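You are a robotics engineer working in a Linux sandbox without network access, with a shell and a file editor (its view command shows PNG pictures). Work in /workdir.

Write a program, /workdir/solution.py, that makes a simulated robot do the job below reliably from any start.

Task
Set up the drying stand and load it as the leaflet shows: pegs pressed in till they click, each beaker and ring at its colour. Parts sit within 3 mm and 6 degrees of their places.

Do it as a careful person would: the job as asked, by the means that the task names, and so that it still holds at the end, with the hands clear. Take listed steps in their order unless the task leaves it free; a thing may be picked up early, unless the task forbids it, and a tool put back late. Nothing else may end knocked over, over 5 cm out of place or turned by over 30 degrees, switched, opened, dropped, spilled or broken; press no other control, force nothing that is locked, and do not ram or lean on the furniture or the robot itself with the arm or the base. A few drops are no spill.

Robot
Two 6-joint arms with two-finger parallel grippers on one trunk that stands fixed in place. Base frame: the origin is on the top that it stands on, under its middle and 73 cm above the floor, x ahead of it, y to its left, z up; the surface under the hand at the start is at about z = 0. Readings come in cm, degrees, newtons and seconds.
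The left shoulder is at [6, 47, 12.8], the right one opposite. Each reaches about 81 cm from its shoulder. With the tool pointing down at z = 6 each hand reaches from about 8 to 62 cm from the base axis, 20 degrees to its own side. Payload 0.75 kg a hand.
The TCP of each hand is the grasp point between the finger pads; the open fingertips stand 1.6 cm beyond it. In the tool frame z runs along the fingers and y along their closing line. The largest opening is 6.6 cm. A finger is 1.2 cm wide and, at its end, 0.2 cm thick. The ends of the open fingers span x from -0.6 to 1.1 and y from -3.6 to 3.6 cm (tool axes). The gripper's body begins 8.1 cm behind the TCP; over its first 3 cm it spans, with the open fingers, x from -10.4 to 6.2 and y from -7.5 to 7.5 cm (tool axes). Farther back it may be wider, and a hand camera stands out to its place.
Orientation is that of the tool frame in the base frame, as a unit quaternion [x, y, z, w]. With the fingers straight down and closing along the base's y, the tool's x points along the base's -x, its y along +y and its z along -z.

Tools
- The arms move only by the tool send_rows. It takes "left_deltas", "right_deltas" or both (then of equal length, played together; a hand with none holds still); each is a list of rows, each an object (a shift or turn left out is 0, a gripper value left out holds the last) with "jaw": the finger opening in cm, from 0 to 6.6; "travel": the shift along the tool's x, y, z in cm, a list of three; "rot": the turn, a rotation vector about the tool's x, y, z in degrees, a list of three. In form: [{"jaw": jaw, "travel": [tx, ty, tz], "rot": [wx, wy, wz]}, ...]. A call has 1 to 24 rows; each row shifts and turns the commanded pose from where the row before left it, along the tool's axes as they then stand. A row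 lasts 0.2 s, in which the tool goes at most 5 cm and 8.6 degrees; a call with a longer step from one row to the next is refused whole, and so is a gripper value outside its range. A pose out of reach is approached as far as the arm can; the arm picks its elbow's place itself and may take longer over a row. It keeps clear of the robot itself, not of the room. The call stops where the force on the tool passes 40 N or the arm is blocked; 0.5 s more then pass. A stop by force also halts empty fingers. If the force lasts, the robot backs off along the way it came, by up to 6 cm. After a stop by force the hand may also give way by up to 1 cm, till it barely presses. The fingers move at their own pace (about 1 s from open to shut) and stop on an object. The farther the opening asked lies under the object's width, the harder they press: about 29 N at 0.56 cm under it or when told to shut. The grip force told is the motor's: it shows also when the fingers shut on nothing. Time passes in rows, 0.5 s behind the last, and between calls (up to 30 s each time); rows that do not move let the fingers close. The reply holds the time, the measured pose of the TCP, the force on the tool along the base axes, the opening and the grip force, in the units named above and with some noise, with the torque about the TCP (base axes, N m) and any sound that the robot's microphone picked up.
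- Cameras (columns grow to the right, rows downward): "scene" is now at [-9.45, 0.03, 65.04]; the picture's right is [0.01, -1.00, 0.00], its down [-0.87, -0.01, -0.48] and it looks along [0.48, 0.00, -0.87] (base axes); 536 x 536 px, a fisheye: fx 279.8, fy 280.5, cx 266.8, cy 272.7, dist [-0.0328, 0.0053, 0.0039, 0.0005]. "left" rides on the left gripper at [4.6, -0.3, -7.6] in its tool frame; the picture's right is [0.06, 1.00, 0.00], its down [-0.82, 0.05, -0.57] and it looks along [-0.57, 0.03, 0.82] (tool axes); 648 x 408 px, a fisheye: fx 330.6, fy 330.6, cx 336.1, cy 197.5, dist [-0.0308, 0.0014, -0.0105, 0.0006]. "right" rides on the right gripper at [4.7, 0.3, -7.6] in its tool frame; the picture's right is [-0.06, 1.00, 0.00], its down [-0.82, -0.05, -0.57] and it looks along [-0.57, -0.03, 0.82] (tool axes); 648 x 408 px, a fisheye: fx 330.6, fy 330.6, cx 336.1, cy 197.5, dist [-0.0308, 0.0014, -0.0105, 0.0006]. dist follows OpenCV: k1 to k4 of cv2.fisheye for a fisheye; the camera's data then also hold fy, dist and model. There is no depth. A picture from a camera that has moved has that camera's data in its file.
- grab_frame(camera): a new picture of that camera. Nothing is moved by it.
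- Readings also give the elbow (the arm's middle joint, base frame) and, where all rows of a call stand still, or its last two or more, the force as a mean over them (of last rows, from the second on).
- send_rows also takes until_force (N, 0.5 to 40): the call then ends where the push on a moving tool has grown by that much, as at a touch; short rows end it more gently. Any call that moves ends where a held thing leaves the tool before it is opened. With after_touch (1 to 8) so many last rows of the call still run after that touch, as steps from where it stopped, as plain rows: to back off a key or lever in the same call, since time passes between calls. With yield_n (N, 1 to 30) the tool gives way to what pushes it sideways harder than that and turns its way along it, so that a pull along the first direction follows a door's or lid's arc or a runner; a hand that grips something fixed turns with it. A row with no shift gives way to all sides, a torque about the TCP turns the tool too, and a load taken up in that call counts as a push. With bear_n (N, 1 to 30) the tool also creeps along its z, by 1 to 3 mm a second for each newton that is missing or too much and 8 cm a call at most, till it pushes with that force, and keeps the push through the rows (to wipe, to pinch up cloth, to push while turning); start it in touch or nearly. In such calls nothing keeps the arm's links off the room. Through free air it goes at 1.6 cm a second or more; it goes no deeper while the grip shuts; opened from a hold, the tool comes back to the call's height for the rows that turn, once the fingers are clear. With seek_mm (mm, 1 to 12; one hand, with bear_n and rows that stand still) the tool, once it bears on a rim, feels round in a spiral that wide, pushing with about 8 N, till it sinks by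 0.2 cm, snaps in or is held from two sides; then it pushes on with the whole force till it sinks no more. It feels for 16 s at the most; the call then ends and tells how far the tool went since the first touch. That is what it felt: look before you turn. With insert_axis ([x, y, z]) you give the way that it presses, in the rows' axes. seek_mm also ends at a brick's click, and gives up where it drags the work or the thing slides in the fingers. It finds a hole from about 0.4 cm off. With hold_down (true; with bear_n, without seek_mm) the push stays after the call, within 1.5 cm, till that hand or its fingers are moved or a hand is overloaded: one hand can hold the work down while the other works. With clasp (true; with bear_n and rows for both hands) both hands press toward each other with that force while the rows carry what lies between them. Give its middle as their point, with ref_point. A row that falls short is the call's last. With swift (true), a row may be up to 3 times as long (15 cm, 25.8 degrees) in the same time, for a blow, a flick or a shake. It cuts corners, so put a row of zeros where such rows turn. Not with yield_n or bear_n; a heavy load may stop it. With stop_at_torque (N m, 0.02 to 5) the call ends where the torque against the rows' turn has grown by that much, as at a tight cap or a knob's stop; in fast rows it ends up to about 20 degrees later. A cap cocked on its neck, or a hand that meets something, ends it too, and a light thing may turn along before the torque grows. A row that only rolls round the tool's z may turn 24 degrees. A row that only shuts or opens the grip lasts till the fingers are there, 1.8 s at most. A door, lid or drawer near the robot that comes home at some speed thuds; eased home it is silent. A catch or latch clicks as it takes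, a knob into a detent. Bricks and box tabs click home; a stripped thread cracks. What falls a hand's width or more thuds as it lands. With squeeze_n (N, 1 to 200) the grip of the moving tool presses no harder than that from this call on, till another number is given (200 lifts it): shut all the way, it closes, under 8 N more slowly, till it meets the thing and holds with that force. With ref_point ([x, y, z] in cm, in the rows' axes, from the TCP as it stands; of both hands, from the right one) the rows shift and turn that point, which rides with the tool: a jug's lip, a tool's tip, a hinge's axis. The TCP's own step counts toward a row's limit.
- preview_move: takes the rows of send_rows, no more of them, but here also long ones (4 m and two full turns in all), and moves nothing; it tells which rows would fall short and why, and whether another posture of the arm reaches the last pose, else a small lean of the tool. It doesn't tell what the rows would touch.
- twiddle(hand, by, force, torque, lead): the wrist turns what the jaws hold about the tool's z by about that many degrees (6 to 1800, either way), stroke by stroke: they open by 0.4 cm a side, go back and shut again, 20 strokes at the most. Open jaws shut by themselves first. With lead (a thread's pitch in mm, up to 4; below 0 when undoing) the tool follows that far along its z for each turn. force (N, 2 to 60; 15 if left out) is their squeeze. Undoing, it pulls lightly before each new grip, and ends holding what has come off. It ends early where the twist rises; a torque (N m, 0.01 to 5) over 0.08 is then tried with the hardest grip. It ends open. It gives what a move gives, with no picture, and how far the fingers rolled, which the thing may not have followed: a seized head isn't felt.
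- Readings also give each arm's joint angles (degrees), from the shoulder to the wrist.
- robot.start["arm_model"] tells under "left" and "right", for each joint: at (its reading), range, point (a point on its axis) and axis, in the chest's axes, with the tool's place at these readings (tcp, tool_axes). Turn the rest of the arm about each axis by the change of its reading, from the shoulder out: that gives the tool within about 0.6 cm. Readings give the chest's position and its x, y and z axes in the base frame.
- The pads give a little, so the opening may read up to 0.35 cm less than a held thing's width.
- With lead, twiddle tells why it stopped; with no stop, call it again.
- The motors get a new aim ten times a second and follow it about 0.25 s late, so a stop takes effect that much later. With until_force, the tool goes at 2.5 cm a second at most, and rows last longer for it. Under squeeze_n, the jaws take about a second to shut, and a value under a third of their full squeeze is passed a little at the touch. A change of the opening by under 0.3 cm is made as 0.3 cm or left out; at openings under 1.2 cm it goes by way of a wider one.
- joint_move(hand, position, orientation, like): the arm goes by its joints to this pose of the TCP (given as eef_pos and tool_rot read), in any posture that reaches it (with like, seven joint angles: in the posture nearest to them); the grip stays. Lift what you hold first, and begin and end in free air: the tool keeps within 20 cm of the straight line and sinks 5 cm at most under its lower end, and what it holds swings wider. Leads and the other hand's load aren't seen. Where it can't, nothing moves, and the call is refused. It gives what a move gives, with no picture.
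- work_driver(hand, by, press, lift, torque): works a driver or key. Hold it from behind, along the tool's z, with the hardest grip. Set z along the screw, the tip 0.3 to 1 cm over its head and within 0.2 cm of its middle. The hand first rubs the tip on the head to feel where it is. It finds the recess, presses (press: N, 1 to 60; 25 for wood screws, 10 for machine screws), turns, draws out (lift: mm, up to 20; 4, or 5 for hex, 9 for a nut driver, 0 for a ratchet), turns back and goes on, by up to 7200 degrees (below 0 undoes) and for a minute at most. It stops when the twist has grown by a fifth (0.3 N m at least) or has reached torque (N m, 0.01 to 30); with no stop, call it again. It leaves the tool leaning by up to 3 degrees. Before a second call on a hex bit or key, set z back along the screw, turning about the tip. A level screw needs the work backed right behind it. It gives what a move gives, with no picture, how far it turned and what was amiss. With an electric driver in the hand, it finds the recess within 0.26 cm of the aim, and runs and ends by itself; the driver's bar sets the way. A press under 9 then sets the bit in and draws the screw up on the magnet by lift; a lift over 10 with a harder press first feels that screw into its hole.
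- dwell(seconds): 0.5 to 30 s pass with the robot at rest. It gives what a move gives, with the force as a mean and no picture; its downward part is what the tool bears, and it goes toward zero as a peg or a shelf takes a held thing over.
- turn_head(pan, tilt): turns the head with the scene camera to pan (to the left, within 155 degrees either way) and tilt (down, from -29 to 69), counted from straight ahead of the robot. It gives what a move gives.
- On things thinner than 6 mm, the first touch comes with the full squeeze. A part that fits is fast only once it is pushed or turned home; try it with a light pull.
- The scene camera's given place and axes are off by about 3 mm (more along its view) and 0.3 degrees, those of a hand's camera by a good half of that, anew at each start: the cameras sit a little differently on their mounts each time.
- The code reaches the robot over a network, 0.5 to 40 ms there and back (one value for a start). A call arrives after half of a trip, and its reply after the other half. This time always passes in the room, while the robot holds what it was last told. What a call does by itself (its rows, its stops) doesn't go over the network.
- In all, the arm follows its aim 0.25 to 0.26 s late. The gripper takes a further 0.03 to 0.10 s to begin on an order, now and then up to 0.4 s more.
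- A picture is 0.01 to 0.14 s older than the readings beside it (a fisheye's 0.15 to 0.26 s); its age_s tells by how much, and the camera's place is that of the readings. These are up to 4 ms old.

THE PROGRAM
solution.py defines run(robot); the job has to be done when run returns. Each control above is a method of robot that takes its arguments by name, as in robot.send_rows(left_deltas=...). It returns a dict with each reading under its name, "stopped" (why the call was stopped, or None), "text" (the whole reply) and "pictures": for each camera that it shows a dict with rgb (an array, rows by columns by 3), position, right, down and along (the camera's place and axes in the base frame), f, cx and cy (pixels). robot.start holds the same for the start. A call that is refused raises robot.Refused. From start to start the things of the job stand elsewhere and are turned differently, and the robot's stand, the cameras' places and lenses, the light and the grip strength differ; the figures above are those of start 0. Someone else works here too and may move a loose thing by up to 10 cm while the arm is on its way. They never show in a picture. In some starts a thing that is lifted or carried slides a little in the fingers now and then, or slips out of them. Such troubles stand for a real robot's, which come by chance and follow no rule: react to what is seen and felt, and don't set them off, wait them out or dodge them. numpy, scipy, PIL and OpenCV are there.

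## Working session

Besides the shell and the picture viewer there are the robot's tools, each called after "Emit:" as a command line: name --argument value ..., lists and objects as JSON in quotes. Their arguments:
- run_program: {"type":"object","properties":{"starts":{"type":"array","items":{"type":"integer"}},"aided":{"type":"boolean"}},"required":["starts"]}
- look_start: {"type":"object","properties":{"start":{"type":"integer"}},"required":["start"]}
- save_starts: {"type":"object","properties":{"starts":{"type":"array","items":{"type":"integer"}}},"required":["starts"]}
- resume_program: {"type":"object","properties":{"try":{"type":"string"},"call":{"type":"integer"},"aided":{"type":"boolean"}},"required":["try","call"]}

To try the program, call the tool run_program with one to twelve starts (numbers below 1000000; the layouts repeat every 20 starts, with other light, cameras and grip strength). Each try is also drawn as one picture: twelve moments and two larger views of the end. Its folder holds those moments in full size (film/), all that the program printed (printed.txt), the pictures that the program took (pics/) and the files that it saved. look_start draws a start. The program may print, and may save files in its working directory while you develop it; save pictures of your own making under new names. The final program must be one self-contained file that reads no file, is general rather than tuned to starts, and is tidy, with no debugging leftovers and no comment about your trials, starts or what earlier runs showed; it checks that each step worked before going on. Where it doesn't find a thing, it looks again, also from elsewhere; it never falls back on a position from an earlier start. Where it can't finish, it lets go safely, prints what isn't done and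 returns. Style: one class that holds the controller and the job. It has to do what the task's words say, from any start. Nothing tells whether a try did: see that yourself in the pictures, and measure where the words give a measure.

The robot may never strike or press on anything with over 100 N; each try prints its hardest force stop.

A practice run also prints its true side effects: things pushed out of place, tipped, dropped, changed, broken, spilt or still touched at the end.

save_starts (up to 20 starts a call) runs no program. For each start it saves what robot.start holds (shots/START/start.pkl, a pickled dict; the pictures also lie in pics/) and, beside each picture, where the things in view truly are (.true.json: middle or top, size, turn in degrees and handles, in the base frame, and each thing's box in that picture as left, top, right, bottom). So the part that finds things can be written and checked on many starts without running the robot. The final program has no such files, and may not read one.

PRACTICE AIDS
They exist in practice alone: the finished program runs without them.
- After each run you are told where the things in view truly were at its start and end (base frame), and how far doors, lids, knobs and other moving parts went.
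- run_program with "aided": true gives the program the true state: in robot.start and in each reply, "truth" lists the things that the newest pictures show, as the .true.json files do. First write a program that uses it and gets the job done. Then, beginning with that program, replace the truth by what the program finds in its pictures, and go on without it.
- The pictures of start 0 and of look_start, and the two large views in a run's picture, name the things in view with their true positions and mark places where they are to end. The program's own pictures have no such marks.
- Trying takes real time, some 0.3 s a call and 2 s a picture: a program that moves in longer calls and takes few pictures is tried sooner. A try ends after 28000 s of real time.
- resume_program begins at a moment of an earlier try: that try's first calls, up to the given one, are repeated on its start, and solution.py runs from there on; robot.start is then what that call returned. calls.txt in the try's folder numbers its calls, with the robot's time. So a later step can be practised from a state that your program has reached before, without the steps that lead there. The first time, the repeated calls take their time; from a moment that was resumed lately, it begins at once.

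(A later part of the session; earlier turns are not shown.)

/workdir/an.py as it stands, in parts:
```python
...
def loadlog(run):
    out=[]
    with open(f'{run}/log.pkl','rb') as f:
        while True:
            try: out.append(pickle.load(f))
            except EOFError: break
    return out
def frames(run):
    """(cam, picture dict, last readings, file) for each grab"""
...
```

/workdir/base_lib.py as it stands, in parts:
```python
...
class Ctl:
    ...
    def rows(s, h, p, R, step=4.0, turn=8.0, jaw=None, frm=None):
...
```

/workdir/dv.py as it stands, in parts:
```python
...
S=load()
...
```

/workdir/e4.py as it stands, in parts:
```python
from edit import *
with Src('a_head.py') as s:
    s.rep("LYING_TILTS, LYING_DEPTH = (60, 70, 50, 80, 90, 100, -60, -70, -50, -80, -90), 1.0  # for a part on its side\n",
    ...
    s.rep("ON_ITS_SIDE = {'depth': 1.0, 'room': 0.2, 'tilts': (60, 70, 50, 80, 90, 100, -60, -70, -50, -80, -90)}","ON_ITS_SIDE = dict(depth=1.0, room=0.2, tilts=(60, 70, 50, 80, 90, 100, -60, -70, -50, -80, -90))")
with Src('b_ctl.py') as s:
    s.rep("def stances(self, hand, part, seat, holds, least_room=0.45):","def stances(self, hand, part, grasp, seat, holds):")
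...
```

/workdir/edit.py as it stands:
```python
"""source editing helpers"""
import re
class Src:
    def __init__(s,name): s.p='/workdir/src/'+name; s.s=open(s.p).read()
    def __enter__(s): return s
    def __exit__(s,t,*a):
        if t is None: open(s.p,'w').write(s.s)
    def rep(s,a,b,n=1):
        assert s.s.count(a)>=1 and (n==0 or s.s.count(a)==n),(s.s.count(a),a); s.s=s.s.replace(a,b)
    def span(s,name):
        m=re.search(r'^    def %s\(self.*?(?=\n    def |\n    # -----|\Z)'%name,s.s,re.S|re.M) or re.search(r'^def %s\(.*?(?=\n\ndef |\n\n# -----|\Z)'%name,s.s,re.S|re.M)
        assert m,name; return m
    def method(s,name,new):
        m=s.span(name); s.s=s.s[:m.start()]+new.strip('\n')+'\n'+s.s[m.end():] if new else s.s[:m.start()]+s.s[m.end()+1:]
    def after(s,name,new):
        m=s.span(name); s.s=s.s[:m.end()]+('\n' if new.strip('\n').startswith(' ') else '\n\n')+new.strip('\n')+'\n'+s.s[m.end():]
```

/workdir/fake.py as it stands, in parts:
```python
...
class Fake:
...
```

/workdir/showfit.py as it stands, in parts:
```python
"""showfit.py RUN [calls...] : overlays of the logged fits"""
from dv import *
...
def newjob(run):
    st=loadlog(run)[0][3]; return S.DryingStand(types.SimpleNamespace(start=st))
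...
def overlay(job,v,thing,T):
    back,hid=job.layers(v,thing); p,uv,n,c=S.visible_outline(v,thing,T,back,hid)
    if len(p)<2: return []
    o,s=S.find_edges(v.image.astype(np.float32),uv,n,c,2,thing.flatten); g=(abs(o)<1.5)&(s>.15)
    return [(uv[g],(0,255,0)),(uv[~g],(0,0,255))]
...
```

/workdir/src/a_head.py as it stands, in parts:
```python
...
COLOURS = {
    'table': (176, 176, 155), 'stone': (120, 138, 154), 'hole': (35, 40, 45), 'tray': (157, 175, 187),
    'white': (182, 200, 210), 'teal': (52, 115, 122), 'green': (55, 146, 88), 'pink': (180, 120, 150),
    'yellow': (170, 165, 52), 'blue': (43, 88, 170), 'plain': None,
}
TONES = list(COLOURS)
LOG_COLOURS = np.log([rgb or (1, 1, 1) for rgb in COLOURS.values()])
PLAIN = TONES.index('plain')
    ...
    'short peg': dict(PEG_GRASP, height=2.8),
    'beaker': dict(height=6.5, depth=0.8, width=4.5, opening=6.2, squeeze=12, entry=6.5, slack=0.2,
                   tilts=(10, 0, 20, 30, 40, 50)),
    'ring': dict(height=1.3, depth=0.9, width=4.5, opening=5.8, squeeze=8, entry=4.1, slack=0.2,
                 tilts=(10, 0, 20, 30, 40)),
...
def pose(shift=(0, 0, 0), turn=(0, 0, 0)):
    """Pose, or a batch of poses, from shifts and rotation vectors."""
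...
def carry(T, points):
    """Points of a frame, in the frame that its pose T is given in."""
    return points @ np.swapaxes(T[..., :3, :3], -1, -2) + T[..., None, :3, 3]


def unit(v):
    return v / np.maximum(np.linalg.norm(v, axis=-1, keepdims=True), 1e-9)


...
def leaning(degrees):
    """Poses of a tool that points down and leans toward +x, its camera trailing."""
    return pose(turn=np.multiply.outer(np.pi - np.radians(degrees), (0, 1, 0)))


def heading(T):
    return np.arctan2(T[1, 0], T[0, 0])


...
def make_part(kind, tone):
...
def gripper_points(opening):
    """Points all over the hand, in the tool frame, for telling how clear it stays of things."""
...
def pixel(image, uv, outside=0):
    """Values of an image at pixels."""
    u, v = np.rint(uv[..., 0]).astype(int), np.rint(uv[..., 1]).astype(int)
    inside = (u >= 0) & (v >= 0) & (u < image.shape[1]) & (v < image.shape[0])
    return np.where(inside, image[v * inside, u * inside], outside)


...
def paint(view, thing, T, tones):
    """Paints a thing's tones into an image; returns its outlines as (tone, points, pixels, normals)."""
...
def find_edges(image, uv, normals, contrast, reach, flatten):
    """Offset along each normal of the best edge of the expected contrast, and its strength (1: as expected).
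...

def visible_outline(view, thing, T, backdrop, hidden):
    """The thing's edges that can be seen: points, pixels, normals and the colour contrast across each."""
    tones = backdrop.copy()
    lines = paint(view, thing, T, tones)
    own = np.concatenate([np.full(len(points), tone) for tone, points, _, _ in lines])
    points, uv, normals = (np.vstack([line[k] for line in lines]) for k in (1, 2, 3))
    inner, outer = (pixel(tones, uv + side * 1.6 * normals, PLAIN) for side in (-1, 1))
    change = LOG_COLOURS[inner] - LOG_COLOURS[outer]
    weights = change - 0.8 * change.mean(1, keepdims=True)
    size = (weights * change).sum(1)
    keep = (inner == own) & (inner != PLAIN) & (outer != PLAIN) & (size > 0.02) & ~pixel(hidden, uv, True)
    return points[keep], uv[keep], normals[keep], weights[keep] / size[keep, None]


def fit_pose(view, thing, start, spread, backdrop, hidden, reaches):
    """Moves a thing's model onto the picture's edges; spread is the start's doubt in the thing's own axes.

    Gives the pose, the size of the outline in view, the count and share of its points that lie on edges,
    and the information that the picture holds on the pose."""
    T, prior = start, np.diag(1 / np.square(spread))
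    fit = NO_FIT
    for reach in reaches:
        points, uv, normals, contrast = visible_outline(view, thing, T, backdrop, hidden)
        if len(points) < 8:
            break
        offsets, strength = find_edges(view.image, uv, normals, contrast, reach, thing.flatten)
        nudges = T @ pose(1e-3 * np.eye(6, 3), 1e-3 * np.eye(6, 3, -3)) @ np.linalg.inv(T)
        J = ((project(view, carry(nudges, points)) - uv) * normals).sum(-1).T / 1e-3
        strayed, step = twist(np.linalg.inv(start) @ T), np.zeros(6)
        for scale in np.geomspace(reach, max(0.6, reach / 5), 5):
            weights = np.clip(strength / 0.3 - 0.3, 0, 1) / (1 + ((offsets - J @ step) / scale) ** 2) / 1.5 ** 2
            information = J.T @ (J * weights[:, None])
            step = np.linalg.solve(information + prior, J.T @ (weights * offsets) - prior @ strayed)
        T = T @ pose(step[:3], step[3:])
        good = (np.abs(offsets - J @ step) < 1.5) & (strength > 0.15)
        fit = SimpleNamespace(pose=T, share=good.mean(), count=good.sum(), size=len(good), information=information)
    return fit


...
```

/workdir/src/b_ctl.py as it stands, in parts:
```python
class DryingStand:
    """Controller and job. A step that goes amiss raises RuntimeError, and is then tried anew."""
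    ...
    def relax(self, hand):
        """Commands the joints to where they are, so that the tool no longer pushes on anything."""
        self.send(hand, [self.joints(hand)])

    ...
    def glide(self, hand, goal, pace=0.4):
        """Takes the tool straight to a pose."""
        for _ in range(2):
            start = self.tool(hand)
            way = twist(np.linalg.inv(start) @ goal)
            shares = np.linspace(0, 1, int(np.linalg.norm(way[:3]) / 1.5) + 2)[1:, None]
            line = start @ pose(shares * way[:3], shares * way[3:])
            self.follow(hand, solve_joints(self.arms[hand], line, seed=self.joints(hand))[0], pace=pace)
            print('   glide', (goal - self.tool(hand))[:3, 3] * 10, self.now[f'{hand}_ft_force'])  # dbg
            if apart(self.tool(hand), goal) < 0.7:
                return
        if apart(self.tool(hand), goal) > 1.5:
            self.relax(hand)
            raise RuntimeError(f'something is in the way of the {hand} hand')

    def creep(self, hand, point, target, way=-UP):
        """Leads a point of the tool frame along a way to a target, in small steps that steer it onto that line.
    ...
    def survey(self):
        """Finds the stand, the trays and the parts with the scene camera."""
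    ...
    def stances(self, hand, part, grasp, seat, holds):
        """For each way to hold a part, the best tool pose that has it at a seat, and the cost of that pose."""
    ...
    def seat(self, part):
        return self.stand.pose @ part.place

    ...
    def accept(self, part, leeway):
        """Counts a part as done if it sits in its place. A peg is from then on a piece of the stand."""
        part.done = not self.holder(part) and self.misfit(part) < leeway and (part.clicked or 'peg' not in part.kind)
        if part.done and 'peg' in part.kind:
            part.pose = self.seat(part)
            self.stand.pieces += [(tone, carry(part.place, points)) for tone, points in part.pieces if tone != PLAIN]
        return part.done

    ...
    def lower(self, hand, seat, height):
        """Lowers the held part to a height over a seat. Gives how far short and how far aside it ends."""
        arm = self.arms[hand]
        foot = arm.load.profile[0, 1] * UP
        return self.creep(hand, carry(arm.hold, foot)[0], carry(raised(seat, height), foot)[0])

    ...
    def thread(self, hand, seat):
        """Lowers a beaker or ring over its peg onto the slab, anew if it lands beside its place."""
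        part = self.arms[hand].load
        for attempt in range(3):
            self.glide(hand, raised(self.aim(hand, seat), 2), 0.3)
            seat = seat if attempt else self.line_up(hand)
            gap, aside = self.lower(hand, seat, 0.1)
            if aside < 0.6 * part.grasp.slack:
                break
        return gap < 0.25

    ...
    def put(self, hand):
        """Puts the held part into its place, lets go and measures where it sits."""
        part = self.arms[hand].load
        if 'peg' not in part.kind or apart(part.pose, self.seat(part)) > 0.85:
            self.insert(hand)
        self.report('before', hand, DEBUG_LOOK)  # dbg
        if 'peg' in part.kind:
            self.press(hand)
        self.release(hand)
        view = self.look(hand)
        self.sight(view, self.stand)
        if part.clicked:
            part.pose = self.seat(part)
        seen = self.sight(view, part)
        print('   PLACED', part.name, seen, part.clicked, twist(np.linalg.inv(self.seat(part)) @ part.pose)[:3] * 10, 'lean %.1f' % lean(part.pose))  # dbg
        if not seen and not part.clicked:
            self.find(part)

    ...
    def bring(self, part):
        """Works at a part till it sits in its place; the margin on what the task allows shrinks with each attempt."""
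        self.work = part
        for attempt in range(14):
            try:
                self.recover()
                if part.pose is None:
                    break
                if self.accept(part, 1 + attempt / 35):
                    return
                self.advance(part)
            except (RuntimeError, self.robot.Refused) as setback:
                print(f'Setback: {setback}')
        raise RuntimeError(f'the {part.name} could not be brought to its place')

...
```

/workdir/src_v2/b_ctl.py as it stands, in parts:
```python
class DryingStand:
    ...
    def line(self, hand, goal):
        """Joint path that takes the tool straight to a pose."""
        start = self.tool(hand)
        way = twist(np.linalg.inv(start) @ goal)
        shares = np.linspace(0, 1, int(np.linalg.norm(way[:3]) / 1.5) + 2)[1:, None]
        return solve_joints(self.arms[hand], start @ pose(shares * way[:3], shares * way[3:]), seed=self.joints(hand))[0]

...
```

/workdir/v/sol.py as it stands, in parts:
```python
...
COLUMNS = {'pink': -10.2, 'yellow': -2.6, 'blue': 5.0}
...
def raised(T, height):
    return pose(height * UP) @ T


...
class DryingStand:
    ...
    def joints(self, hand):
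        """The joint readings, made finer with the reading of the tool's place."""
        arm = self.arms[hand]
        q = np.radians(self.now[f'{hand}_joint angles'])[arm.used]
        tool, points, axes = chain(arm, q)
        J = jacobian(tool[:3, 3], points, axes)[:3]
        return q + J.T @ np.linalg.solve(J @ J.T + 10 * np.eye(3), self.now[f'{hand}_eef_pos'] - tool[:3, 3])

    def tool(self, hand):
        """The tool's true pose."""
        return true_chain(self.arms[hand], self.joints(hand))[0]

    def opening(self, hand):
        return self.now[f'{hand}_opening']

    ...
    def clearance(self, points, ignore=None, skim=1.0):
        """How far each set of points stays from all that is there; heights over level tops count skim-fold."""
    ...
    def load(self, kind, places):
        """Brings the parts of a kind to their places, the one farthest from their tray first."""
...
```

View /workdir/v/a.png

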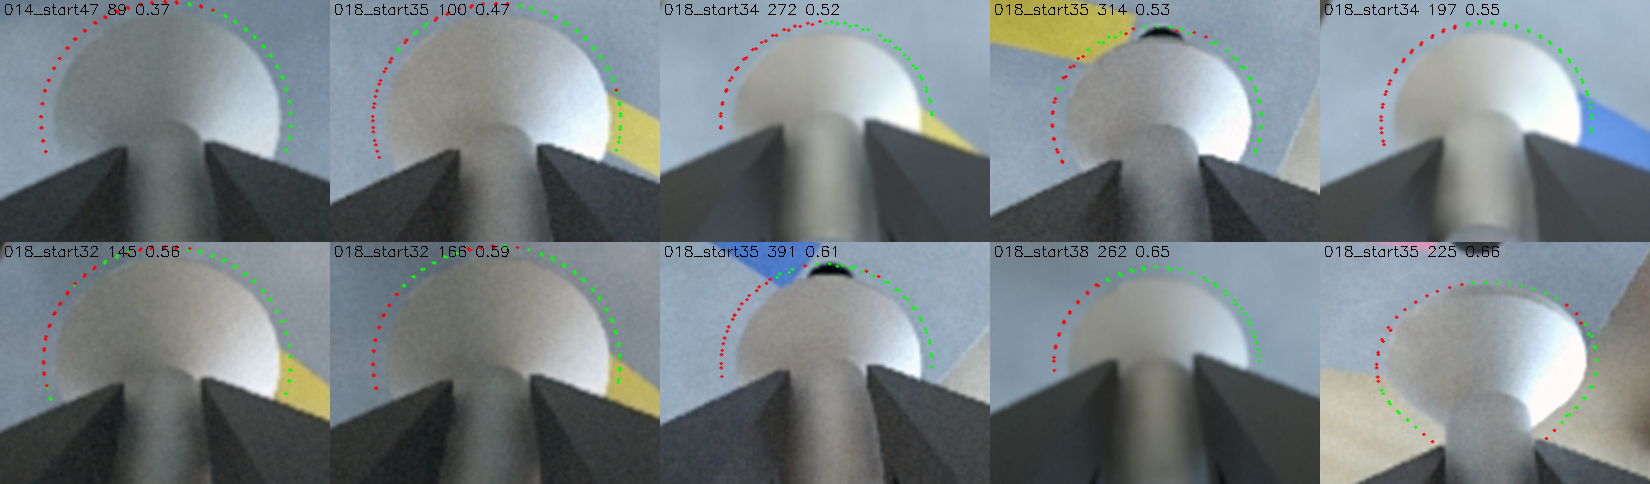

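```bash
cd /workdir && python3 - <<'E'
from edit import Src
with Src('a_head.py') as s:
    s.rep("TONES = list(COLOURS)\n","SHADED_WHITE = (125, 130, 128)\nTONES = list(COLOURS)\n")
    s.method('visible_outline','''
def contrast_between(inner, outer):
    """Weights of the colour channels that give 1 across an edge between these log colours; 0 if they are alike."""
    change = inner - outer
    weights = change - 0.8 * change.mean(1, keepdims=True)
    size = (weights * change).sum(1, keepdims=True)
    return weights / np.where(size > 0.02, size, np.inf)


def match_outline(view, thing, T, backdrop, hidden, reach):
    """The thing's edges that can be seen: points, pixels, normals, and offset and strength of each in the picture."""
    tones = backdrop.copy()
    lines = paint(view, thing, T, tones)
    own = np.concatenate([np.full(len(points), tone) for tone, points, _, _ in lines])
    points, uv, normals = (np.vstack([line[k] for line in lines]) for k in (1, 2, 3))
    inner, outer = (pixel(tones, uv + side * 1.6 * normals, PLAIN) for side in (-1, 1))
    contrast = contrast_between(LOG_COLOURS[inner], LOG_COLOURS[outer])
    keep = (inner == own) & (inner != PLAIN) & (outer != PLAIN) & contrast.any(1) & ~pixel(hidden, uv, True)
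    edges = np.zeros((2, len(keep)))
    if keep.any():
        edges[:, keep] = find_edges(view.image, uv[keep], normals[keep], contrast[keep], reach, thing.flatten)
    shaded = keep & (inner == TONES.index('white')) & (edges[1] < 0.3)
    if shaded.any():
        contrast = contrast_between(np.log(SHADED_WHITE), LOG_COLOURS[outer[shaded]])
        found = find_edges(view.image, uv[shaded], normals[shaded], contrast, reach, 0)
        edges[:, shaded] = np.where(found[1] > np.maximum(edges[1, shaded], 0.3), found, edges[:, shaded])
    return points[keep], uv[keep], normals[keep], *edges[:, keep]
''')
    s.rep("""        points, uv, normals, contrast = visible_outline(view, thing, T, backdrop, hidden)
        if len(points) < 8:
            break
        offsets, strength = find_edges(view.image, uv, normals, contrast, reach, thing.flatten)
""","""        points, uv, normals, offsets, strength = match_outline(view, thing, T, backdrop, hidden, reach)
        if len(points) < 8:
            break
""")
s=open('showfit.py').read()
s=s.replace("""p,uv,n,c=S.visible_outline(v,thing,T,back,hid)
    if len(p)<2: return []
    o,s=S.find_edges(v.image.astype(np.float32),uv,n,c,2,thing.flatten); g""","""v.image=v.image.astype(np.float32); p,uv,n,o,s=S.match_outline(v,thing,T,back,hid,2)
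    if len(p)<2: return []
    g""")
open('showfit.py','w').write(s)
E
cat > t49.py <<'E'
from showfit import *
data=pickle.load(open('v/pegs.pkl','rb'))
for d in data: d['v'].image=d['v'].image.astype(np.float32)
def test(label):
    D=[];sh=[];hold=None;key=None
    for d in data:
        v=d['v']; th=S.make_part(d['kind'],'white'); th.flatten=FL
        fresh=(d['run'],d['part'])!=key
        if fresh: key=(d['run'],d['part']); hold=np.linalg.inv(v.tool)@d['start']; k=0
        k+=1
        if k>3: continue
        f=S.fit_pose(v,th,v.tool@hold,S.IN_HAND,d['back'],d['hid'],(8,5,3,2)); hold=np.linalg.inv(v.tool)@f.pose
        tip=S.carry(f.pose,-1.3*S.UP)[0]
        if fresh: first=S.carry(hold,-1.3*S.UP)[0]
        else:
            e=(tip-S.carry(v.tool,first)[0])*10; al=S.unit(v.pose[:3,2]*[1,1,0]); D.append([e@np.cross(al,S.UP),e@al,e[2]]); sh.append(f.share)
    D=np.array(D); r=np.hypot(D[:,0],D[:,1])
    print(label,len(D),'mean',D.mean(0),'std',D.std(0),'radial',np.percentile(r,[50,90,97,100]),'share',np.percentile(sh,[2,10,50]))
FL=0
S.SHADED_WHITE=(182,200,210); test('old')
for c in ((125,130,128),(135,138,135),(115,118,116),(140,140,130)):
    S.SHADED_WHITE=c; test(c)
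S.SHADED_WHITE=(125,130,128)
for FL in (-.8,-.4,.4): test(FL)
E
python3 t49.py
```

```text
old 192 mean [ 0.01  0.08 -0.33] std [0.27 0.62 0.6 ] radial [0.38 0.84 1.15 5.06] share [0.5  0.66 0.89]
(125, 130, 128) 192 mean [ 0.01  0.09 -0.56] std [0.26 0.51 0.57] radial [0.35 0.59 0.81 4.35] share [0.84 0.88 0.97]
(135, 138, 135) 192 mean [ 0.01  0.1  -0.53] std [0.27 0.53 0.58] radial [0.36 0.66 0.9  4.3 ] share [0.68 0.86 0.95]
(115, 118, 116) 192 mean [ 0.02  0.09 -0.52] std [0.26 0.51 0.55] radial [0.36 0.6  0.76 4.43] share [0.8  0.87 0.96]
(140, 140, 130) 192 mean [ 0.02  0.11 -0.48] std [0.27 0.53 0.57] radial [0.37 0.68 1.   4.35] share [0.61 0.82 0.94]
-0.8 192 mean [ 0.01  0.02 -0.41] std [0.26 0.5  0.58] radial [0.32 0.61 0.92 4.18] share [0.87 0.89 0.97]
-0.4 192 mean [ 0.01  0.06 -0.47] std [0.26 0.5  0.57] radial [0.32 0.58 0.82 4.29] share [0.85 0.89 0.96]
0.4 192 mean [ 0.01  0.14 -0.68] std [0.26 0.63 0.57] radial [0.36 0.69 0.82 5.94] share [0.83 0.88 0.96]
```

```bash
cd /workdir && sed -i 's/^SHADED_WHITE = .*/SHADED_WHITE = (120, 124, 122)/' src/a_head.py && cat > t50.py <<'E'
from showfit import *
run='runs/018_start35'; job=newjob(run); vars(job).update(pickle.load(open(run+'/state_651.pkl','rb')))
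log={n:(name,d) for n,name,kw,d in loadlog(run)}
for n in range(676,703,2):
    if log[n][0]!='send_rows': continue
    job.now=log[n][1]; T=job.tool('right'); P=S.gripper_points(job.opening('right')); g=job.clearance(S.carry(T,P)[:,None],ignore=job.parts[-1]); i=g.argmin()
    loc=S.carry(np.linalg.inv(job.stand.pose),S.carry(T,P[i]))[0]
    L=np.linalg.inv(job.stand.pose)@T@job.arms['right'].hold
    print(n,'gap %.2f'%g[i],'tool pt',P[i],'stand pt',loc,'brush',L[:3,3]-[11.3,0,2],L[:2,2]*57,job.now['right_ft_force'],job.now['right_moment'],job.opening('right'))
print(np.degrees(job.joints('right')),(np.linalg.inv(job.stand.pose)@T)[:3,:3])
E
python3 t50.py; SC=1 COLS=3 python3 showfit.py 018_start35 662 704 707 714 716 724
```

```text
676 gap 2.71 tool pt [ 0.85 -0.59  1.55] stand pt [11.    0.56  8.12] brush [0.04 0.22 2.12] [1.64 1.05] [2.4, 3.9, 2.7] [-0.24, 0.19, -0.06] 1.19
678 gap 2.50 tool pt [ 0.85 -0.59  1.55] stand pt [10.99  0.57  7.91] brush [0.01 0.21 1.91] [1.99 1.33] [0.7, 2.1, 4.2] [-0.21, 0.16, -0.07] 1.19
680 gap 2.27 tool pt [ 0.85 -0.59  1.55] stand pt [11.    0.61  7.68] brush [-0.    0.24  1.68] [2.26 1.62] [1.6, 3.6, 5.7] [-0.17, 0.14, -0.04] 1.19
682 gap 1.96 tool pt [ 0.85 -0.59  1.55] stand pt [11.01  0.61  7.37] brush [0.   0.23 1.37] [2.37 1.64] [1.9, 3.6, 4.9] [-0.14, 0.12, -0.06] 1.19
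684 gap 1.75 tool pt [ 0.85 -0.59  1.55] stand pt [11.05  0.63  7.16] brush [0.02 0.24 1.16] [2.53 1.84] [1.9, 5.0, 5.5] [-0.18, 0.08, -0.05] 1.19
686 gap 1.30 tool pt [ 0.85 -0.59  1.55] stand pt [11.05  0.64  6.71] brush [0.01 0.25 0.71] [2.66 1.86] [2.0, 3.1, 10.3] [-0.46, 0.13, -0.04] 1.19
688 gap 1.18 tool pt [ 0.85 -0.59  1.55] stand pt [11.    0.59  6.59] brush [-0.06  0.19  0.59] [3.07 2.09] [2.4, 2.2, 11.5] [-0.47, 0.1, -0.08] 1.19
690 gap 1.15 tool pt [ 0.85 -0.59  1.55] stand pt [10.95  0.56  6.56] brush [-0.15  0.14  0.56] [3.69 2.35] [5.2, 8.5, 12.5] [-0.6, 0.06, -0.02] 1.19
692 gap 1.13 tool pt [ 0.85 -0.59  1.55] stand pt [10.94  0.54  6.54] brush [-0.19  0.11  0.53] [4.18 2.55] [9.5, 17.4, 9.0] [-0.92, 0.06, -0.07] 1.19
694 gap 1.12 tool pt [ 0.85 -0.59  1.55] stand pt [11.06  0.64  6.53] brush [-0.1   0.18  0.53] [4.52 2.9 ] [10.4, 20.6, 10.9] [-0.96, 0.11, -0.11] 1.19
696 gap 1.13 tool pt [ 0.85 -0.59  1.55] stand pt [11.12  0.67  6.54] brush [-0.06  0.19  0.54] [4.82 3.22] [10.2, 18.8, 10.6] [-0.57, 0.07, 0.0] 1.19
698 gap 1.10 tool pt [ 0.85 -0.59  1.55] stand pt [11.21  0.68  6.51] brush [0.01 0.19 0.51] [5.04 3.26] [10.4, 20.7, 13.9] [-1.1, 0.16, -0.16] 1.19
700 gap 1.11 tool pt [ 0.85 -0.59  1.55] stand pt [11.25  0.65  6.52] brush [0.04 0.15 0.53] [5.16 3.47] [-1.2, -3.4, -4.5] [0.2, -0.04, -0.04] 1.19
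702 gap 1.12 tool pt [ 0.85 -1.8   1.55] stand pt [10.44  1.6   6.53] brush [0.01 0.18 0.54] [5.25 3.41] [1.4, 0.8, -0.2] [0.12, 0.04, -0.03] 3.6
[ 68.47   5.86 119.78  -7.8   21.7    9.6 ] [[ 0.62  0.65 -0.44]
 [ 0.53 -0.76 -0.37]
 [-0.58 -0.   -0.82]]
```

View /workdir/v/a.png

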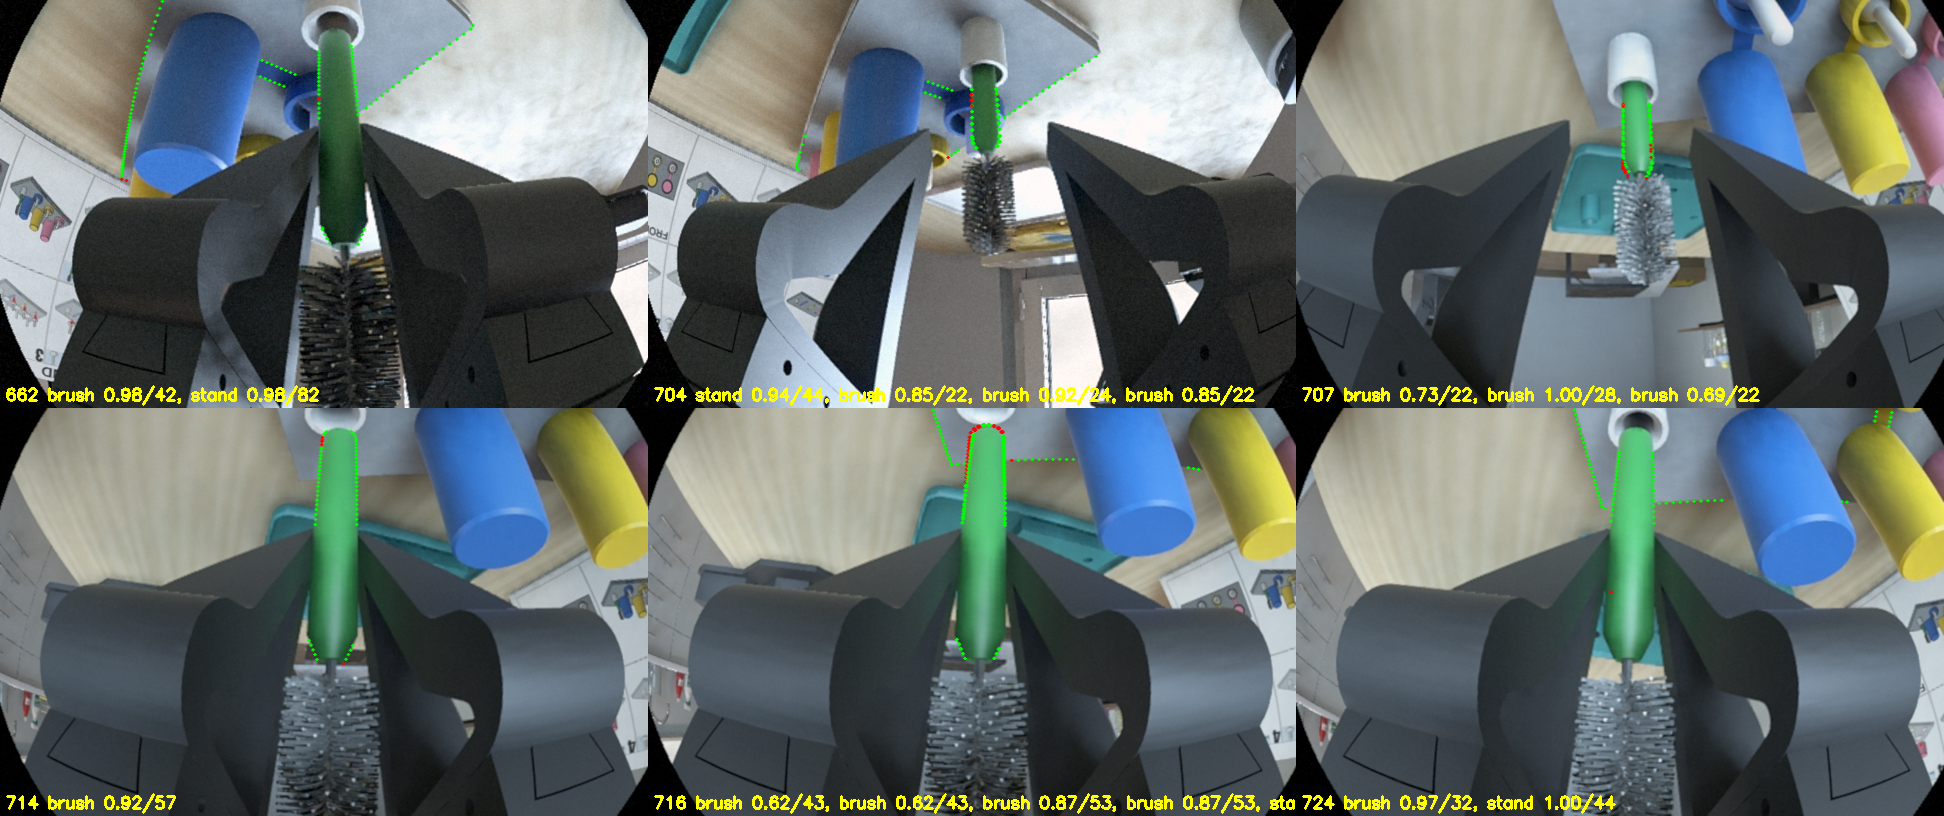

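```bash
cd /workdir && python3 - <<'E'
from edit import Src
with Src('b_ctl.py') as s:
    s.rep("""                self.relax(hand)
                aimed[:2, 3] = part.pose[:2, 3]
                return self.lower(hand, aimed, 0.1)[0] < 1.5
""","""                self.glide(hand, raised(self.tool(hand), (seat - part.pose)[2, 3] + 0.3), 0.2)
                return True
""")
    s.rep("""        if part.clicked:
            part.pose = self.seat(part)
        seen""","""        if part.clicked or part.kind == 'brush':
            part.pose = self.seat(part)
        seen""")
E
cat > score.py <<'E'
"""score.py RUN... [-v]: true end state against the true stand, its frame refined on the pegs (aided runs)"""
from dv import *
def places(name):
    if 'peg' in name: return [(c+' '+name,complex(x,S.LONG_ROW if 'long' in name else S.SHORT_ROW)) for c,x in S.COLUMNS.items()]
    if 'brush' in name: return [(name,complex(*S.CUP))]
    return [(name,complex(S.COLUMNS[name.split()[0]],S.SHORT_ROW if 'ring' in name else S.LONG_ROW))]
def history(run):
    """(call, key, offset in mm, truth) whenever seen"""
    stand=None; pegs={}; frames=[]; rows=[]
    for n,name,kw,d in loadlog(run):
        if not d.get('pictures'): continue
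        tr=d.get('truth') or []
        for t in tr:
            if 'base' in t['name'] and (stand is None or t['centre']!=stand['centre'] or t['yaw']!=stand['yaw']): stand=t; pegs={}; frames.append((stand,pegs))
        if stand is None: continue
        for t in tr:
            if not any(w in t['name'] for w in ('peg','beaker','brush')) or 'tray' in t['name']: continue
            z=complex(*t['centre'][:2]); loc=(z-complex(*stand['centre'][:2]))*np.exp(-1j*np.radians(stand['yaw']))
            for key,p in places(t['name']):
                if 'peg' in key:
                    if abs(loc-p)>1: continue
                    if t['foot_top_z'][0]<1.01: pegs[key]=(p,z)
                rows.append((n,key,p,z,t,len(frames)-1))
    fit=[]
    for st,pg in frames:
        A=np.array([0]+[a for a,b in pg.values()]); B=np.array([complex(*st['centre'][:2])]+[b for a,b in pg.values()])
        r=np.sum((B-B.mean())*np.conj(A-A.mean()))+40*np.exp(1j*np.radians(st['yaw'])); fit.append((r/abs(r),A.mean(),B.mean()))
    return [(n,key,((z-fit[i][2])/fit[i][0]+fit[i][1]-p)*10,t) for n,key,p,z,t,i in rows]
if __name__=='__main__':
    for r in [a for a in sys.argv[1:] if a!='-v']:
        for run in sorted(glob.glob('runs/'+r+'*')):
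            F={key:(m,t) for n,key,m,t in history(run)}; foot=lambda k:.9 if 'peg' in k else 2.0
            bad=[(k,'%.1f %.1f'%(m.real,m.imag),t['foot_top_z'],t['tilt']) for k,(m,t) in F.items() if abs(m)>2 or abs(t['foot_top_z'][0]-foot(k))>.11 or t['tilt']>2]
            print(run[5:],len(F),'beakers',np.array([abs(m) for k,(m,t) in F.items() if k.endswith('beaker')]).round(1),'rings',np.array([abs(m) for k,(m,t) in F.items() if k.endswith('ring')]).round(1),bad)
E
python3 score.py 013 014 018; grep -h -A8 "before read" runs/018*/dbg.txt | grep -E "before read|PLACED" | paste - - | grep -E "ring|beaker" | sed -E 's/ e \[.*PLACED/ /; s/before read//; s/True False//' | cut -c1-130 | head -48
```

```text
013_start22 13 beakers [2.4 1.9 2. ] rings [1.2 0.7 1. ] [('pink beaker', '-1.4 -1.9', [2.0, 9.8], 0), ('blue beaker', '2.0 0.3', [2.0, 9.8], 0), ('yellow short drying peg', '-1.4 1.3', [0.9, 6.7], 5)]
013_start26 13 beakers [1.  1.7 1.1] rings [0.5 1.5 0.9] []
013_start30 13 beakers [1.  0.8 0.4] rings [214.2 288.8 350.4] [('pink beaker ring', '109.6 184.1', [0.0, 1.6], 0), ('yellow beaker ring', '246.4 150.6', [0.7, 2.3], 0), ('blue beaker ring', '314.6 154.3', [0.7, 2.3], 0), ('small green brush', '-413.4 87.8', [0.7, 12.9], 0)]
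013_start36 13 beakers [1.1 0.4 2.3] rings [0.7 1.5 0.6] [('blue beaker', '-1.6 1.7', [2.0, 9.8], 0)]
014_start41 13 beakers [1.2 1.2 4.2] rings [1.1 2.7 2.6] [('yellow beaker ring', '0.6 2.6', [2.0, 3.6], 0), ('blue beaker', '-1.6 3.9', [2.0, 9.8], 0), ('blue beaker ring', '-0.6 2.5', [2.0, 3.6], 0), ('small green brush', '-5.1 -1.5', [5.8, 18.0], 1)]
014_start44 13 beakers [0.9 1.  0.4] rings [0.  0.3 1.2] []
014_start45 13 beakers [0.5 0.4 1.2] rings [1.3 1.1 1.4] []
014_start47 13 beakers [1.6 0.8 0.9] rings [1.9 0.9 1. ] []
014_start48 13 beakers [0.3 0.5 0.2] rings [0.4 1.  0.3] []
014_start49 13 beakers [1.2 0.2 0. ] rings [1.3 0.4 0.4] [('small green brush', '-120.8 -18.1', [19.9, 31.3], 35)]
014_start51 13 beakers [0.8 1.1 0.8] rings [1.8 0.8 0.3] []
014_start53 13 beakers [1.1 0.7 1.9] rings [1.2 1.4 2.4] [('blue beaker ring', '-1.7 -1.7', [2.0, 3.6], 0), ('small green brush', '-8.3 -92.1', [-0.6, 4.8], 102)]
018_start32 13 beakers [1.2 1.1 0.7] rings [1.2 0.3 0.3] []
018_start34 13 beakers [0.8 1.1 1.6] rings [0.9 0.8 0.5] []
018_start35 13 beakers [1.1 1.5 0.7] rings [0.1 1.6 2.8] [('blue beaker ring', '-1.7 -2.3', [2.0, 3.6], 0)]
018_start37 13 beakers [0.9 0.9 1.4] rings [1.5 1.5 0.8] []
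018_start38 13 beakers [0.9 0.8 0.4] rings [0.4 0.4 0.8] []
018_start39 13 beakers [1.  0.2 0.2] rings [0.9 0.9 0.3] []
018_start40 13 beakers [2.  1.3 1.2] rings [2.1 0.8 0.7] [('pink beaker ring', '-1.2 1.7', [2.0, 3.6], 0)]
018_start50 13 beakers [0.2 0.3 0.7] rings [1.7 0.1 0.4] [('small green brush', '-413.7 90.6', [0.7, 12.9], 0)]
    [ 0.56 -0.26  0.12] lean [ 0.11 -0.88]  blue beaker  [-0.65  0.15 -0.36] lean 0.5
    [ 0.46 -0.24  0.34] lean [-0.1  -0.12]  yellow beaker  [ 0.55 -0.76  0.53] lean 0.4
    [ 0.69 -0.17  1.96] lean [ 0.47 -0.62]  pink beaker  [ 0.54 -0.75  0.35] lean 0.6
    [-0.14  0.19  1.79] lean [-0.02  0.78]  blue ring  [-0.36  0.18  0.36] lean 0.1
    [-0.16 -0.23  0.75] lean [0.48 0.37]  yellow ring  [ 0.38 -0.71  0.75] lean 1.1
    [0.28 0.23 1.23] lean [ 0.28 -0.58]  pink ring  [-0.13 -0.    0.83] lean 0.4
    [-0.65 -0.65  0.53] lean [0.52 1.26]  pink beaker  [-0.54  1.08  0.91] lean 0.5
    [0.64 0.43 0.96] lean [-0.    0.25]  yellow beaker  [-0.4   1.41  0.41] lean 0.1
    [0.79 0.05 0.52] lean [-0.32 -0.94]  blue beaker  [0.57 0.82 0.62] lean 0.3
    [-0.55 -0.28  2.2 ] lean [1.78 0.95]  pink ring  [-0.32 -0.5   1.55] lean 1.2
    [-0.15  0.37  1.49] lean [ 0.22 -0.45]  yellow ring  [-0.48  1.71  0.86] lean 0.3
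    [ 0.13 -0.73  2.43] lean [ 0.14 -0.21]  blue ring  [ 0.49 -0.11  0.39] lean 0.9
    [0.02 0.35 2.2 ] lean [ 0.13 -1.53]  blue beaker  [-0.01  0.94 -0.13] lean 0.4
    [ 0.93 -0.53  0.04] lean [-0.   -0.19]  yellow beaker  [ 1.05 -0.55  0.55] lean 0.3
    [-0.03  0.53  0.84] lean [-0.04 -0.19]  pink beaker  [-0.05  0.24  0.35] lean 0.6
    [-0.88 -0.35  0.77] lean [0.05 0.34]  blue ring  [-1.34 -1.13  0.24] lean 0.2
    [0.13 0.07 0.77] lean [-1.8   0.36]  yellow ring  [ 0.12  1.38 -0.04] lean 1.6
    [ 0.93 -0.02  0.99] lean [2.2  0.03]  pink ring  [ 0.74 -0.91  1.65] lean 2.4
    [-0.22 -0.05  0.72] lean [-0.09  0.23]  pink beaker  [-0.29  0.19  0.81] lean 0.6
    [-0.39 -0.12  0.66] lean [ 0.62 -0.13]  blue beaker  [-0.4   0.41 -0.78] lean 0.1
    [0.76 0.01 0.27] lean [ 1.21 -0.6 ]  yellow beaker  [ 1.36 -0.03  0.61] lean 0.3
    [ 0.58 -0.46  1.65] lean [-1.31  0.24]  blue ring  [ 0.37  0.52 -0.03] lean 1.0
    [-0.54 -0.01  2.25] lean [1.02 0.91]  yellow ring  [-1.31  0.03  0.98] lean 1.1
    [ 0.01 -0.65  0.92] lean [1.11 0.22]  pink ring  [-0.23 -1.07  0.73] lean 2.0
    [-0.29  0.03  1.71] lean [0.28 0.09]  pink beaker  [0.01 0.38 1.09] lean 0.3
    [0.75 0.12 1.89] lean [-0.01  0.16]  blue beaker  [ 0.02 -0.46 -0.12] lean 0.2
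    [0.46 0.61 2.26] lean [ 0.97 -0.19]  yellow beaker  [0.47 0.83 1.44] lean 0.4
    [0.3  1.13 0.33] lean [-0.99  1.17]  blue ring  [0.3 0.9 0. ] lean 0.9
    [-0.61  0.12  0.89] lean [0.79 0.37]  yellow ring  [-0.4   0.37  0.98] lean 0.6
    [0.29 0.32 1.27] lean [1.05 0.33]  pink ring  [ 0.68 -0.13  1.33] lean 1.6
    [-0.14  0.54  2.44] lean [0.4  1.71]  pink beaker  [-0.04  1.12  1.02] lean 0.4
    [ 0.38 -0.15  1.02] lean [-0.4   0.81]  yellow beaker  [ 0.1  -0.67  0.19] lean 0.2
    [-0.41  0.28  0.57] lean [-0.48  1.65]  blue beaker  [-0.04 -0.48 -0.62] lean 0.1
    [-0.08 -0.37  2.31] lean [-0.93 -0.78]  pink ring  [-0.32 -0.18  1.81] lean 0.6
    [ 0.29 -0.28  2.46] lean [-0.01  0.42]  yellow ring  [-0.08  1.9   2.39] lean 0.1
    [-0.05 -0.72  1.23] lean [0.31 0.27]  blue ring False False [ 0.32 -0.39  0.33] lean 0.2
    [ 0.32 -0.2   2.16] lean [ 0.93 -0.24]  pink beaker  [-1.26  1.3   0.83] lean 1.7
    [ 0.1  -0.75  1.66] lean [ 0.57 -0.39]  yellow beaker  [ 0.79 -1.01  0.42] lean 0.2
    [0.28 0.1  0.68] lean [-0.35  0.38]  blue beaker  [-0.62 -0.69 -0.17] lean 0.2
    [0.04 0.81 1.32] lean [ 1.67 -0.15]  pink ring  [-1.08  0.65  1.76] lean 0.9
    [-0.98  0.45  1.41] lean [-0.61  1.26]  yellow ring  [-0.31  0.13  1.67] lean 1.5
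    [-0.32 -0.46  1.55] lean [-0.62  0.46]  blue ring  [-0.12 -0.6   0.8 ] lean 0.5
    [-0.21 -0.1   1.8 ] lean [ 0.19 -0.21]  pink beaker  [-0.61 -0.42  0.57] lean 1.2
    [-0.25 -0.24  0.45] lean [0.54 0.16]  yellow beaker  [ 0.05 -0.14  0.86] lean 0.8
    [-0.22 -0.08  1.42] lean [-0.22  0.02]  blue beaker  [-0.32  0.88  0.86] lean 0.6
    [ 0.31 -0.38  1.8 ] lean [0.71 0.69]  pink ring  [ 0.7  -1.24  1.89] lean 1.1
    [ 0.43 -0.39  0.68] lean [0.02 0.87]  yellow ring  [-0.31 -0.57  1.29] lean 0.8
    [0.55 0.06 0.1 ] lean [0.46 0.59]  blue ring  [0.4  0.13 0.42] lean 1.6
```

```bash
cd /workdir && python3 - <<'E'
from edit import Src
with Src('a_head.py') as s:
    s.rep("entry=6.5, slack=0.2,","entry=6.5, slack=0.15,")
    s.rep("entry=4.1, slack=0.2,","entry=4.1, slack=0.15,")
with Src('b_ctl.py') as s:
    s.rep("self.accept(part, 1 + attempt / 35)","self.accept(part, min(1 + attempt / 10, 1.6))")
    s.rep("aside < 0.6 * part.grasp.slack","aside < 0.8 * part.grasp.slack")
E
cat > t18.py <<'E'
from dv import *
import fake
def setup(i):
    r=fake.Fake(i); job=S.DryingStand(r)
    import io,contextlib
    with contextlib.redirect_stdout(io.StringIO()): job.survey()
    k=0
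    for kind,places in S.STEPS:
        for c,(x,y) in places.items():
            p=job.parts[k]; k+=1; p.place=S.pose((x,y,2))
    return job
if __name__=='__main__':
    np.set_printoptions(precision=1)
    for i in map(int,sys.argv[1:]):
        job=setup(i); b=job.parts[-1]
        for p in job.parts[:-1]: p.pose=job.seat(p)
        g=b.grasp; tilts=np.array([20,25,30,35,40,45,50,55,60,70,80])
        holds=np.linalg.inv(S.pose(g.height*S.UP)@S.leaning(tilts)@S.pose(-S.PAD-g.depth*S.UP))
        print(i,'brush',b.pose[:2,3],'cup',job.seat(b)[:2,3],'yaw %.0f'%np.degrees(S.heading(job.stand.pose)))
        for h in S.HANDS:
            a,c=job.stances(h,b,g,b.pose,holds)[1],job.stances(h,b,g,job.seat(b),holds)[1]
            if np.isfinite(a).any(): print('   ',h,'take',a,'put',c)
E
python3 t18.py $(seq 0 19) | sed 's/inf/  -/g'
```

```text
0 brush [ 25.7 -28.7] cup [16.5  4.4] yaw 147
    right take [0.1 0.3 0.8 0.9 0.9 0.9 1.  1.  1.1 1.3 1.7] put [3.4 3.7 3.9 4.8   -   -   -   -   -   -   -]
1 brush [ 26.1 -28.6] cup [41.2 -3.3] yaw -25
    right take [0.  0.2 0.8 0.9 0.9 0.9 1.  1.  1.1 1.3 1.8] put [3.3 3.3 3.3 3.3 3.8 3.9 3.9 3.8 3.6 3.  3. ]
2 brush [ 25.5 -27.2] cup [37.4 11.9] yaw 86
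    left take [  -   -   -   -   -   -   -   -   - 5.7   -] put [3.3 3.3 3.4 4.  4.  3.9 3.8 3.7 3.5 2.9 2.7]
    right take [0.  0.3 0.8 0.8 0.9 0.9 1.  1.  1.1 1.3 1.5] put [  -   - 4.7   -   -   -   -   -   -   -   -]
3 brush [ 26.4 -27.7] cup [17.8  6.6] yaw 164
    left take [  -   -   -   -   -   -   -   -   - 6.1   -] put [3.3 3.3 3.6 4.  4.  4.  4.  3.8 3.6 3.3 3. ]
    right take [0.1 0.3 0.8 0.9 0.9 0.9 1.  1.  1.1 1.3 1.9] put [3.5 3.6 3.7 3.8 3.9 4.  4.4 4.6 4.4   -   -]
4 brush [ 25.9 -27.4] cup [21.7 -6. ] yaw -149
    left take [  -   -   -   -   -   -   -   -   - 7.2   -] put [3.3 3.3 3.3 3.4 3.9 4.  4.1 4.1 3.9 3.7 7. ]
    right take [0.  0.2 0.8 0.8 0.9 0.9 1.  1.  1.1 1.3 1.5] put [3.3 3.3 3.5 4.  4.  3.9 3.8 3.8 3.7 3.3 3. ]
5 brush [ 26.4 -27.6] cup [24.  -5.8] yaw -174
    right take [0.  0.2 0.8 0.9 0.9 0.9 1.  1.  1.1 1.3 1.5] put [3.2 3.2 3.4 4.1 4.  3.9 3.8 3.6 3.3 3.2 3. ]
6 brush [ 27.  -28.3] cup [38.9  5.9] yaw 35
    right take [0.  0.2 0.8 0.9 0.9 0.9 1.  1.  1.1 1.3 1.7] put [4.1 3.9 3.7 3.8 3.8 3.8 3.8 3.7 3.4 2.9   -]
7 brush [ 27.7 -27.8] cup [21.3  6.2] yaw 144
    right take [0.  0.2 0.8 0.8 0.9 0.9 1.  1.1 1.1 1.3 1.6] put [3.4 3.7 3.9 4.  4.  6.8 5.8 5.6 5.4 7.9   -]
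8 brush [ 26.2 -27.6] cup [20.9  7.2] yaw 166
    left take [   -    -    -    -    -    -    -    -    -  6.4 10.1] put [3.3 3.4 3.7 4.  4.  3.9 3.9 3.8 3.6 3.1 2.9]
    right take [0.  0.2 0.8 0.9 0.9 0.9 1.  1.  1.1 1.3 1.5] put [3.5 3.6 3.6 3.7 3.9 4.  4.1 4.1 4.  5.5   -]
9 brush [ 27.1 -28.5] cup [42.6 -6. ] yaw -13
    right take [0.  0.2 0.8 0.9 0.9 0.9 1.  1.  1.1 1.3 1.7] put [3.2 3.3 3.2 3.4 3.9 4.  3.9 3.8 3.7 3.2 3.2]
10 brush [ 27.4 -29.1] cup [39.1 11.5] yaw 85
    right take [0.  0.2 0.8 0.9 0.9 0.9 1.  1.  1.1 1.3 1.7] put [  -   -  6.   -   -   -   -   -   -   -   -]
11 brush [ 24.6 -28.4] cup [19.5 -4.7] yaw -170
    left take [  -   -   -   -   -   -   -   -   - 6.7   -] put [3.3 3.3 3.3 3.6 3.9 4.1 4.  4.  3.9 4.3 8.8]
    right take [0.  0.2 0.8 0.9 0.9 0.9 1.  1.  1.1 1.2 1.8] put [3.3 3.3 3.5 4.1 4.  4.  4.1 4.  3.8 3.4 3.4]
12 brush [ 26.2 -26.8] cup [16.8 -2.7] yaw -159
    left take [  -   -   -   -   -   -   -   -   - 4.9   -] put [3.2 3.3 3.2 3.8 4.  4.2 4.2 4.2 4.6 5.5   -]
    right take [0.1 0.3 0.8 0.9 0.9 0.9 1.  1.  1.1 1.3 1.6] put [3.3 3.3 3.5 4.  4.2 4.2 4.3 4.3 4.1 4.  6.1]
13 brush [ 27.7 -28.5] cup [18.6 -6.2] yaw -161
    right take [0.  0.2 0.8 0.9 0.9 0.9 1.  1.1 1.1 1.3 1.7] put [3.3 3.3 3.6 4.  4.2 4.2 4.1 4.  3.7 3.4 3.2]
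14 brush [ 26.5 -29. ] cup [36.   7.6] yaw 30
    right take [0.1 0.3 0.8 0.8 0.9 0.9 1.  1.  1.1 1.3 1.6] put [4.4 3.7 3.5 3.6 3.7 3.8 3.8 3.7 3.4 2.9 3.4]
15 brush [ 26.2 -27.4] cup [23.  -4.9] yaw -156
    left take [  -   -   -   -   -   -   -   -   - 5.5   -] put [3.3 3.3 3.3 3.5 3.9 4.  4.1 4.1 3.9 3.6 6. ]
    right take [0.1 0.3 0.8 0.9 0.9 0.9 1.  1.  1.1 1.3 1.6] put [3.3 3.3 3.5 4.  4.  3.9 3.7 3.7 3.5 3.2 2.9]
16 brush [ 27.  -26.7] cup [42.6 -4.5] yaw -7
    left take [  -   -   -   -   -   -   -   -   -  5.   -] put [5.  3.7 3.6 5.9   - 6.1 5.5 5.2 4.9   -   -]
    right take [0.  0.2 0.8 0.8 0.9 0.9 1.  1.1 1.1 1.3 1.6] put [3.3 3.3 3.3 3.3 3.8 4.  3.9 3.8 3.6 3.2 3. ]
17 brush [ 27.7 -26.6] cup [39.9 -1.2] yaw -26
    left take [  -   -   -   -   -   -   -   -   - 4.9 5.9] put [3.2 3.3 3.2 5.7 7.8 6.7 5.8 5.3 6.4   -   -]
    right take [0.  0.3 0.8 0.8 0.9 0.9 1.  1.1 1.1 1.3 1.6] put [3.2 3.2 3.2 3.2 3.8 3.9 3.8 3.7 3.5 3.1 2.9]
18 brush [ 27.2 -27.1] cup [38.9 -5.3] yaw -29
    left take [  -   -   -   -   -   -   -   -   - 5.4   -] put [3.6 3.3 3.2   -   -   -   - 9.    -   -   -]
    right take [0.  0.3 0.8 0.8 0.9 0.9 1.  1.1 1.1 1.3 1.5] put [3.3 3.3 3.2 3.6 4.  4.  3.8 3.7 3.5 3.  2.8]
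19 brush [ 26.8 -28.6] cup [43.8  3.4] yaw 24
    right take [0.  0.2 0.8 0.9 0.9 0.9 1.  1.  1.1 1.3 1.7] put [5.6 3.9 3.6 3.6 3.8 3.7 3.8 3.8 3.6 4.    -]
```

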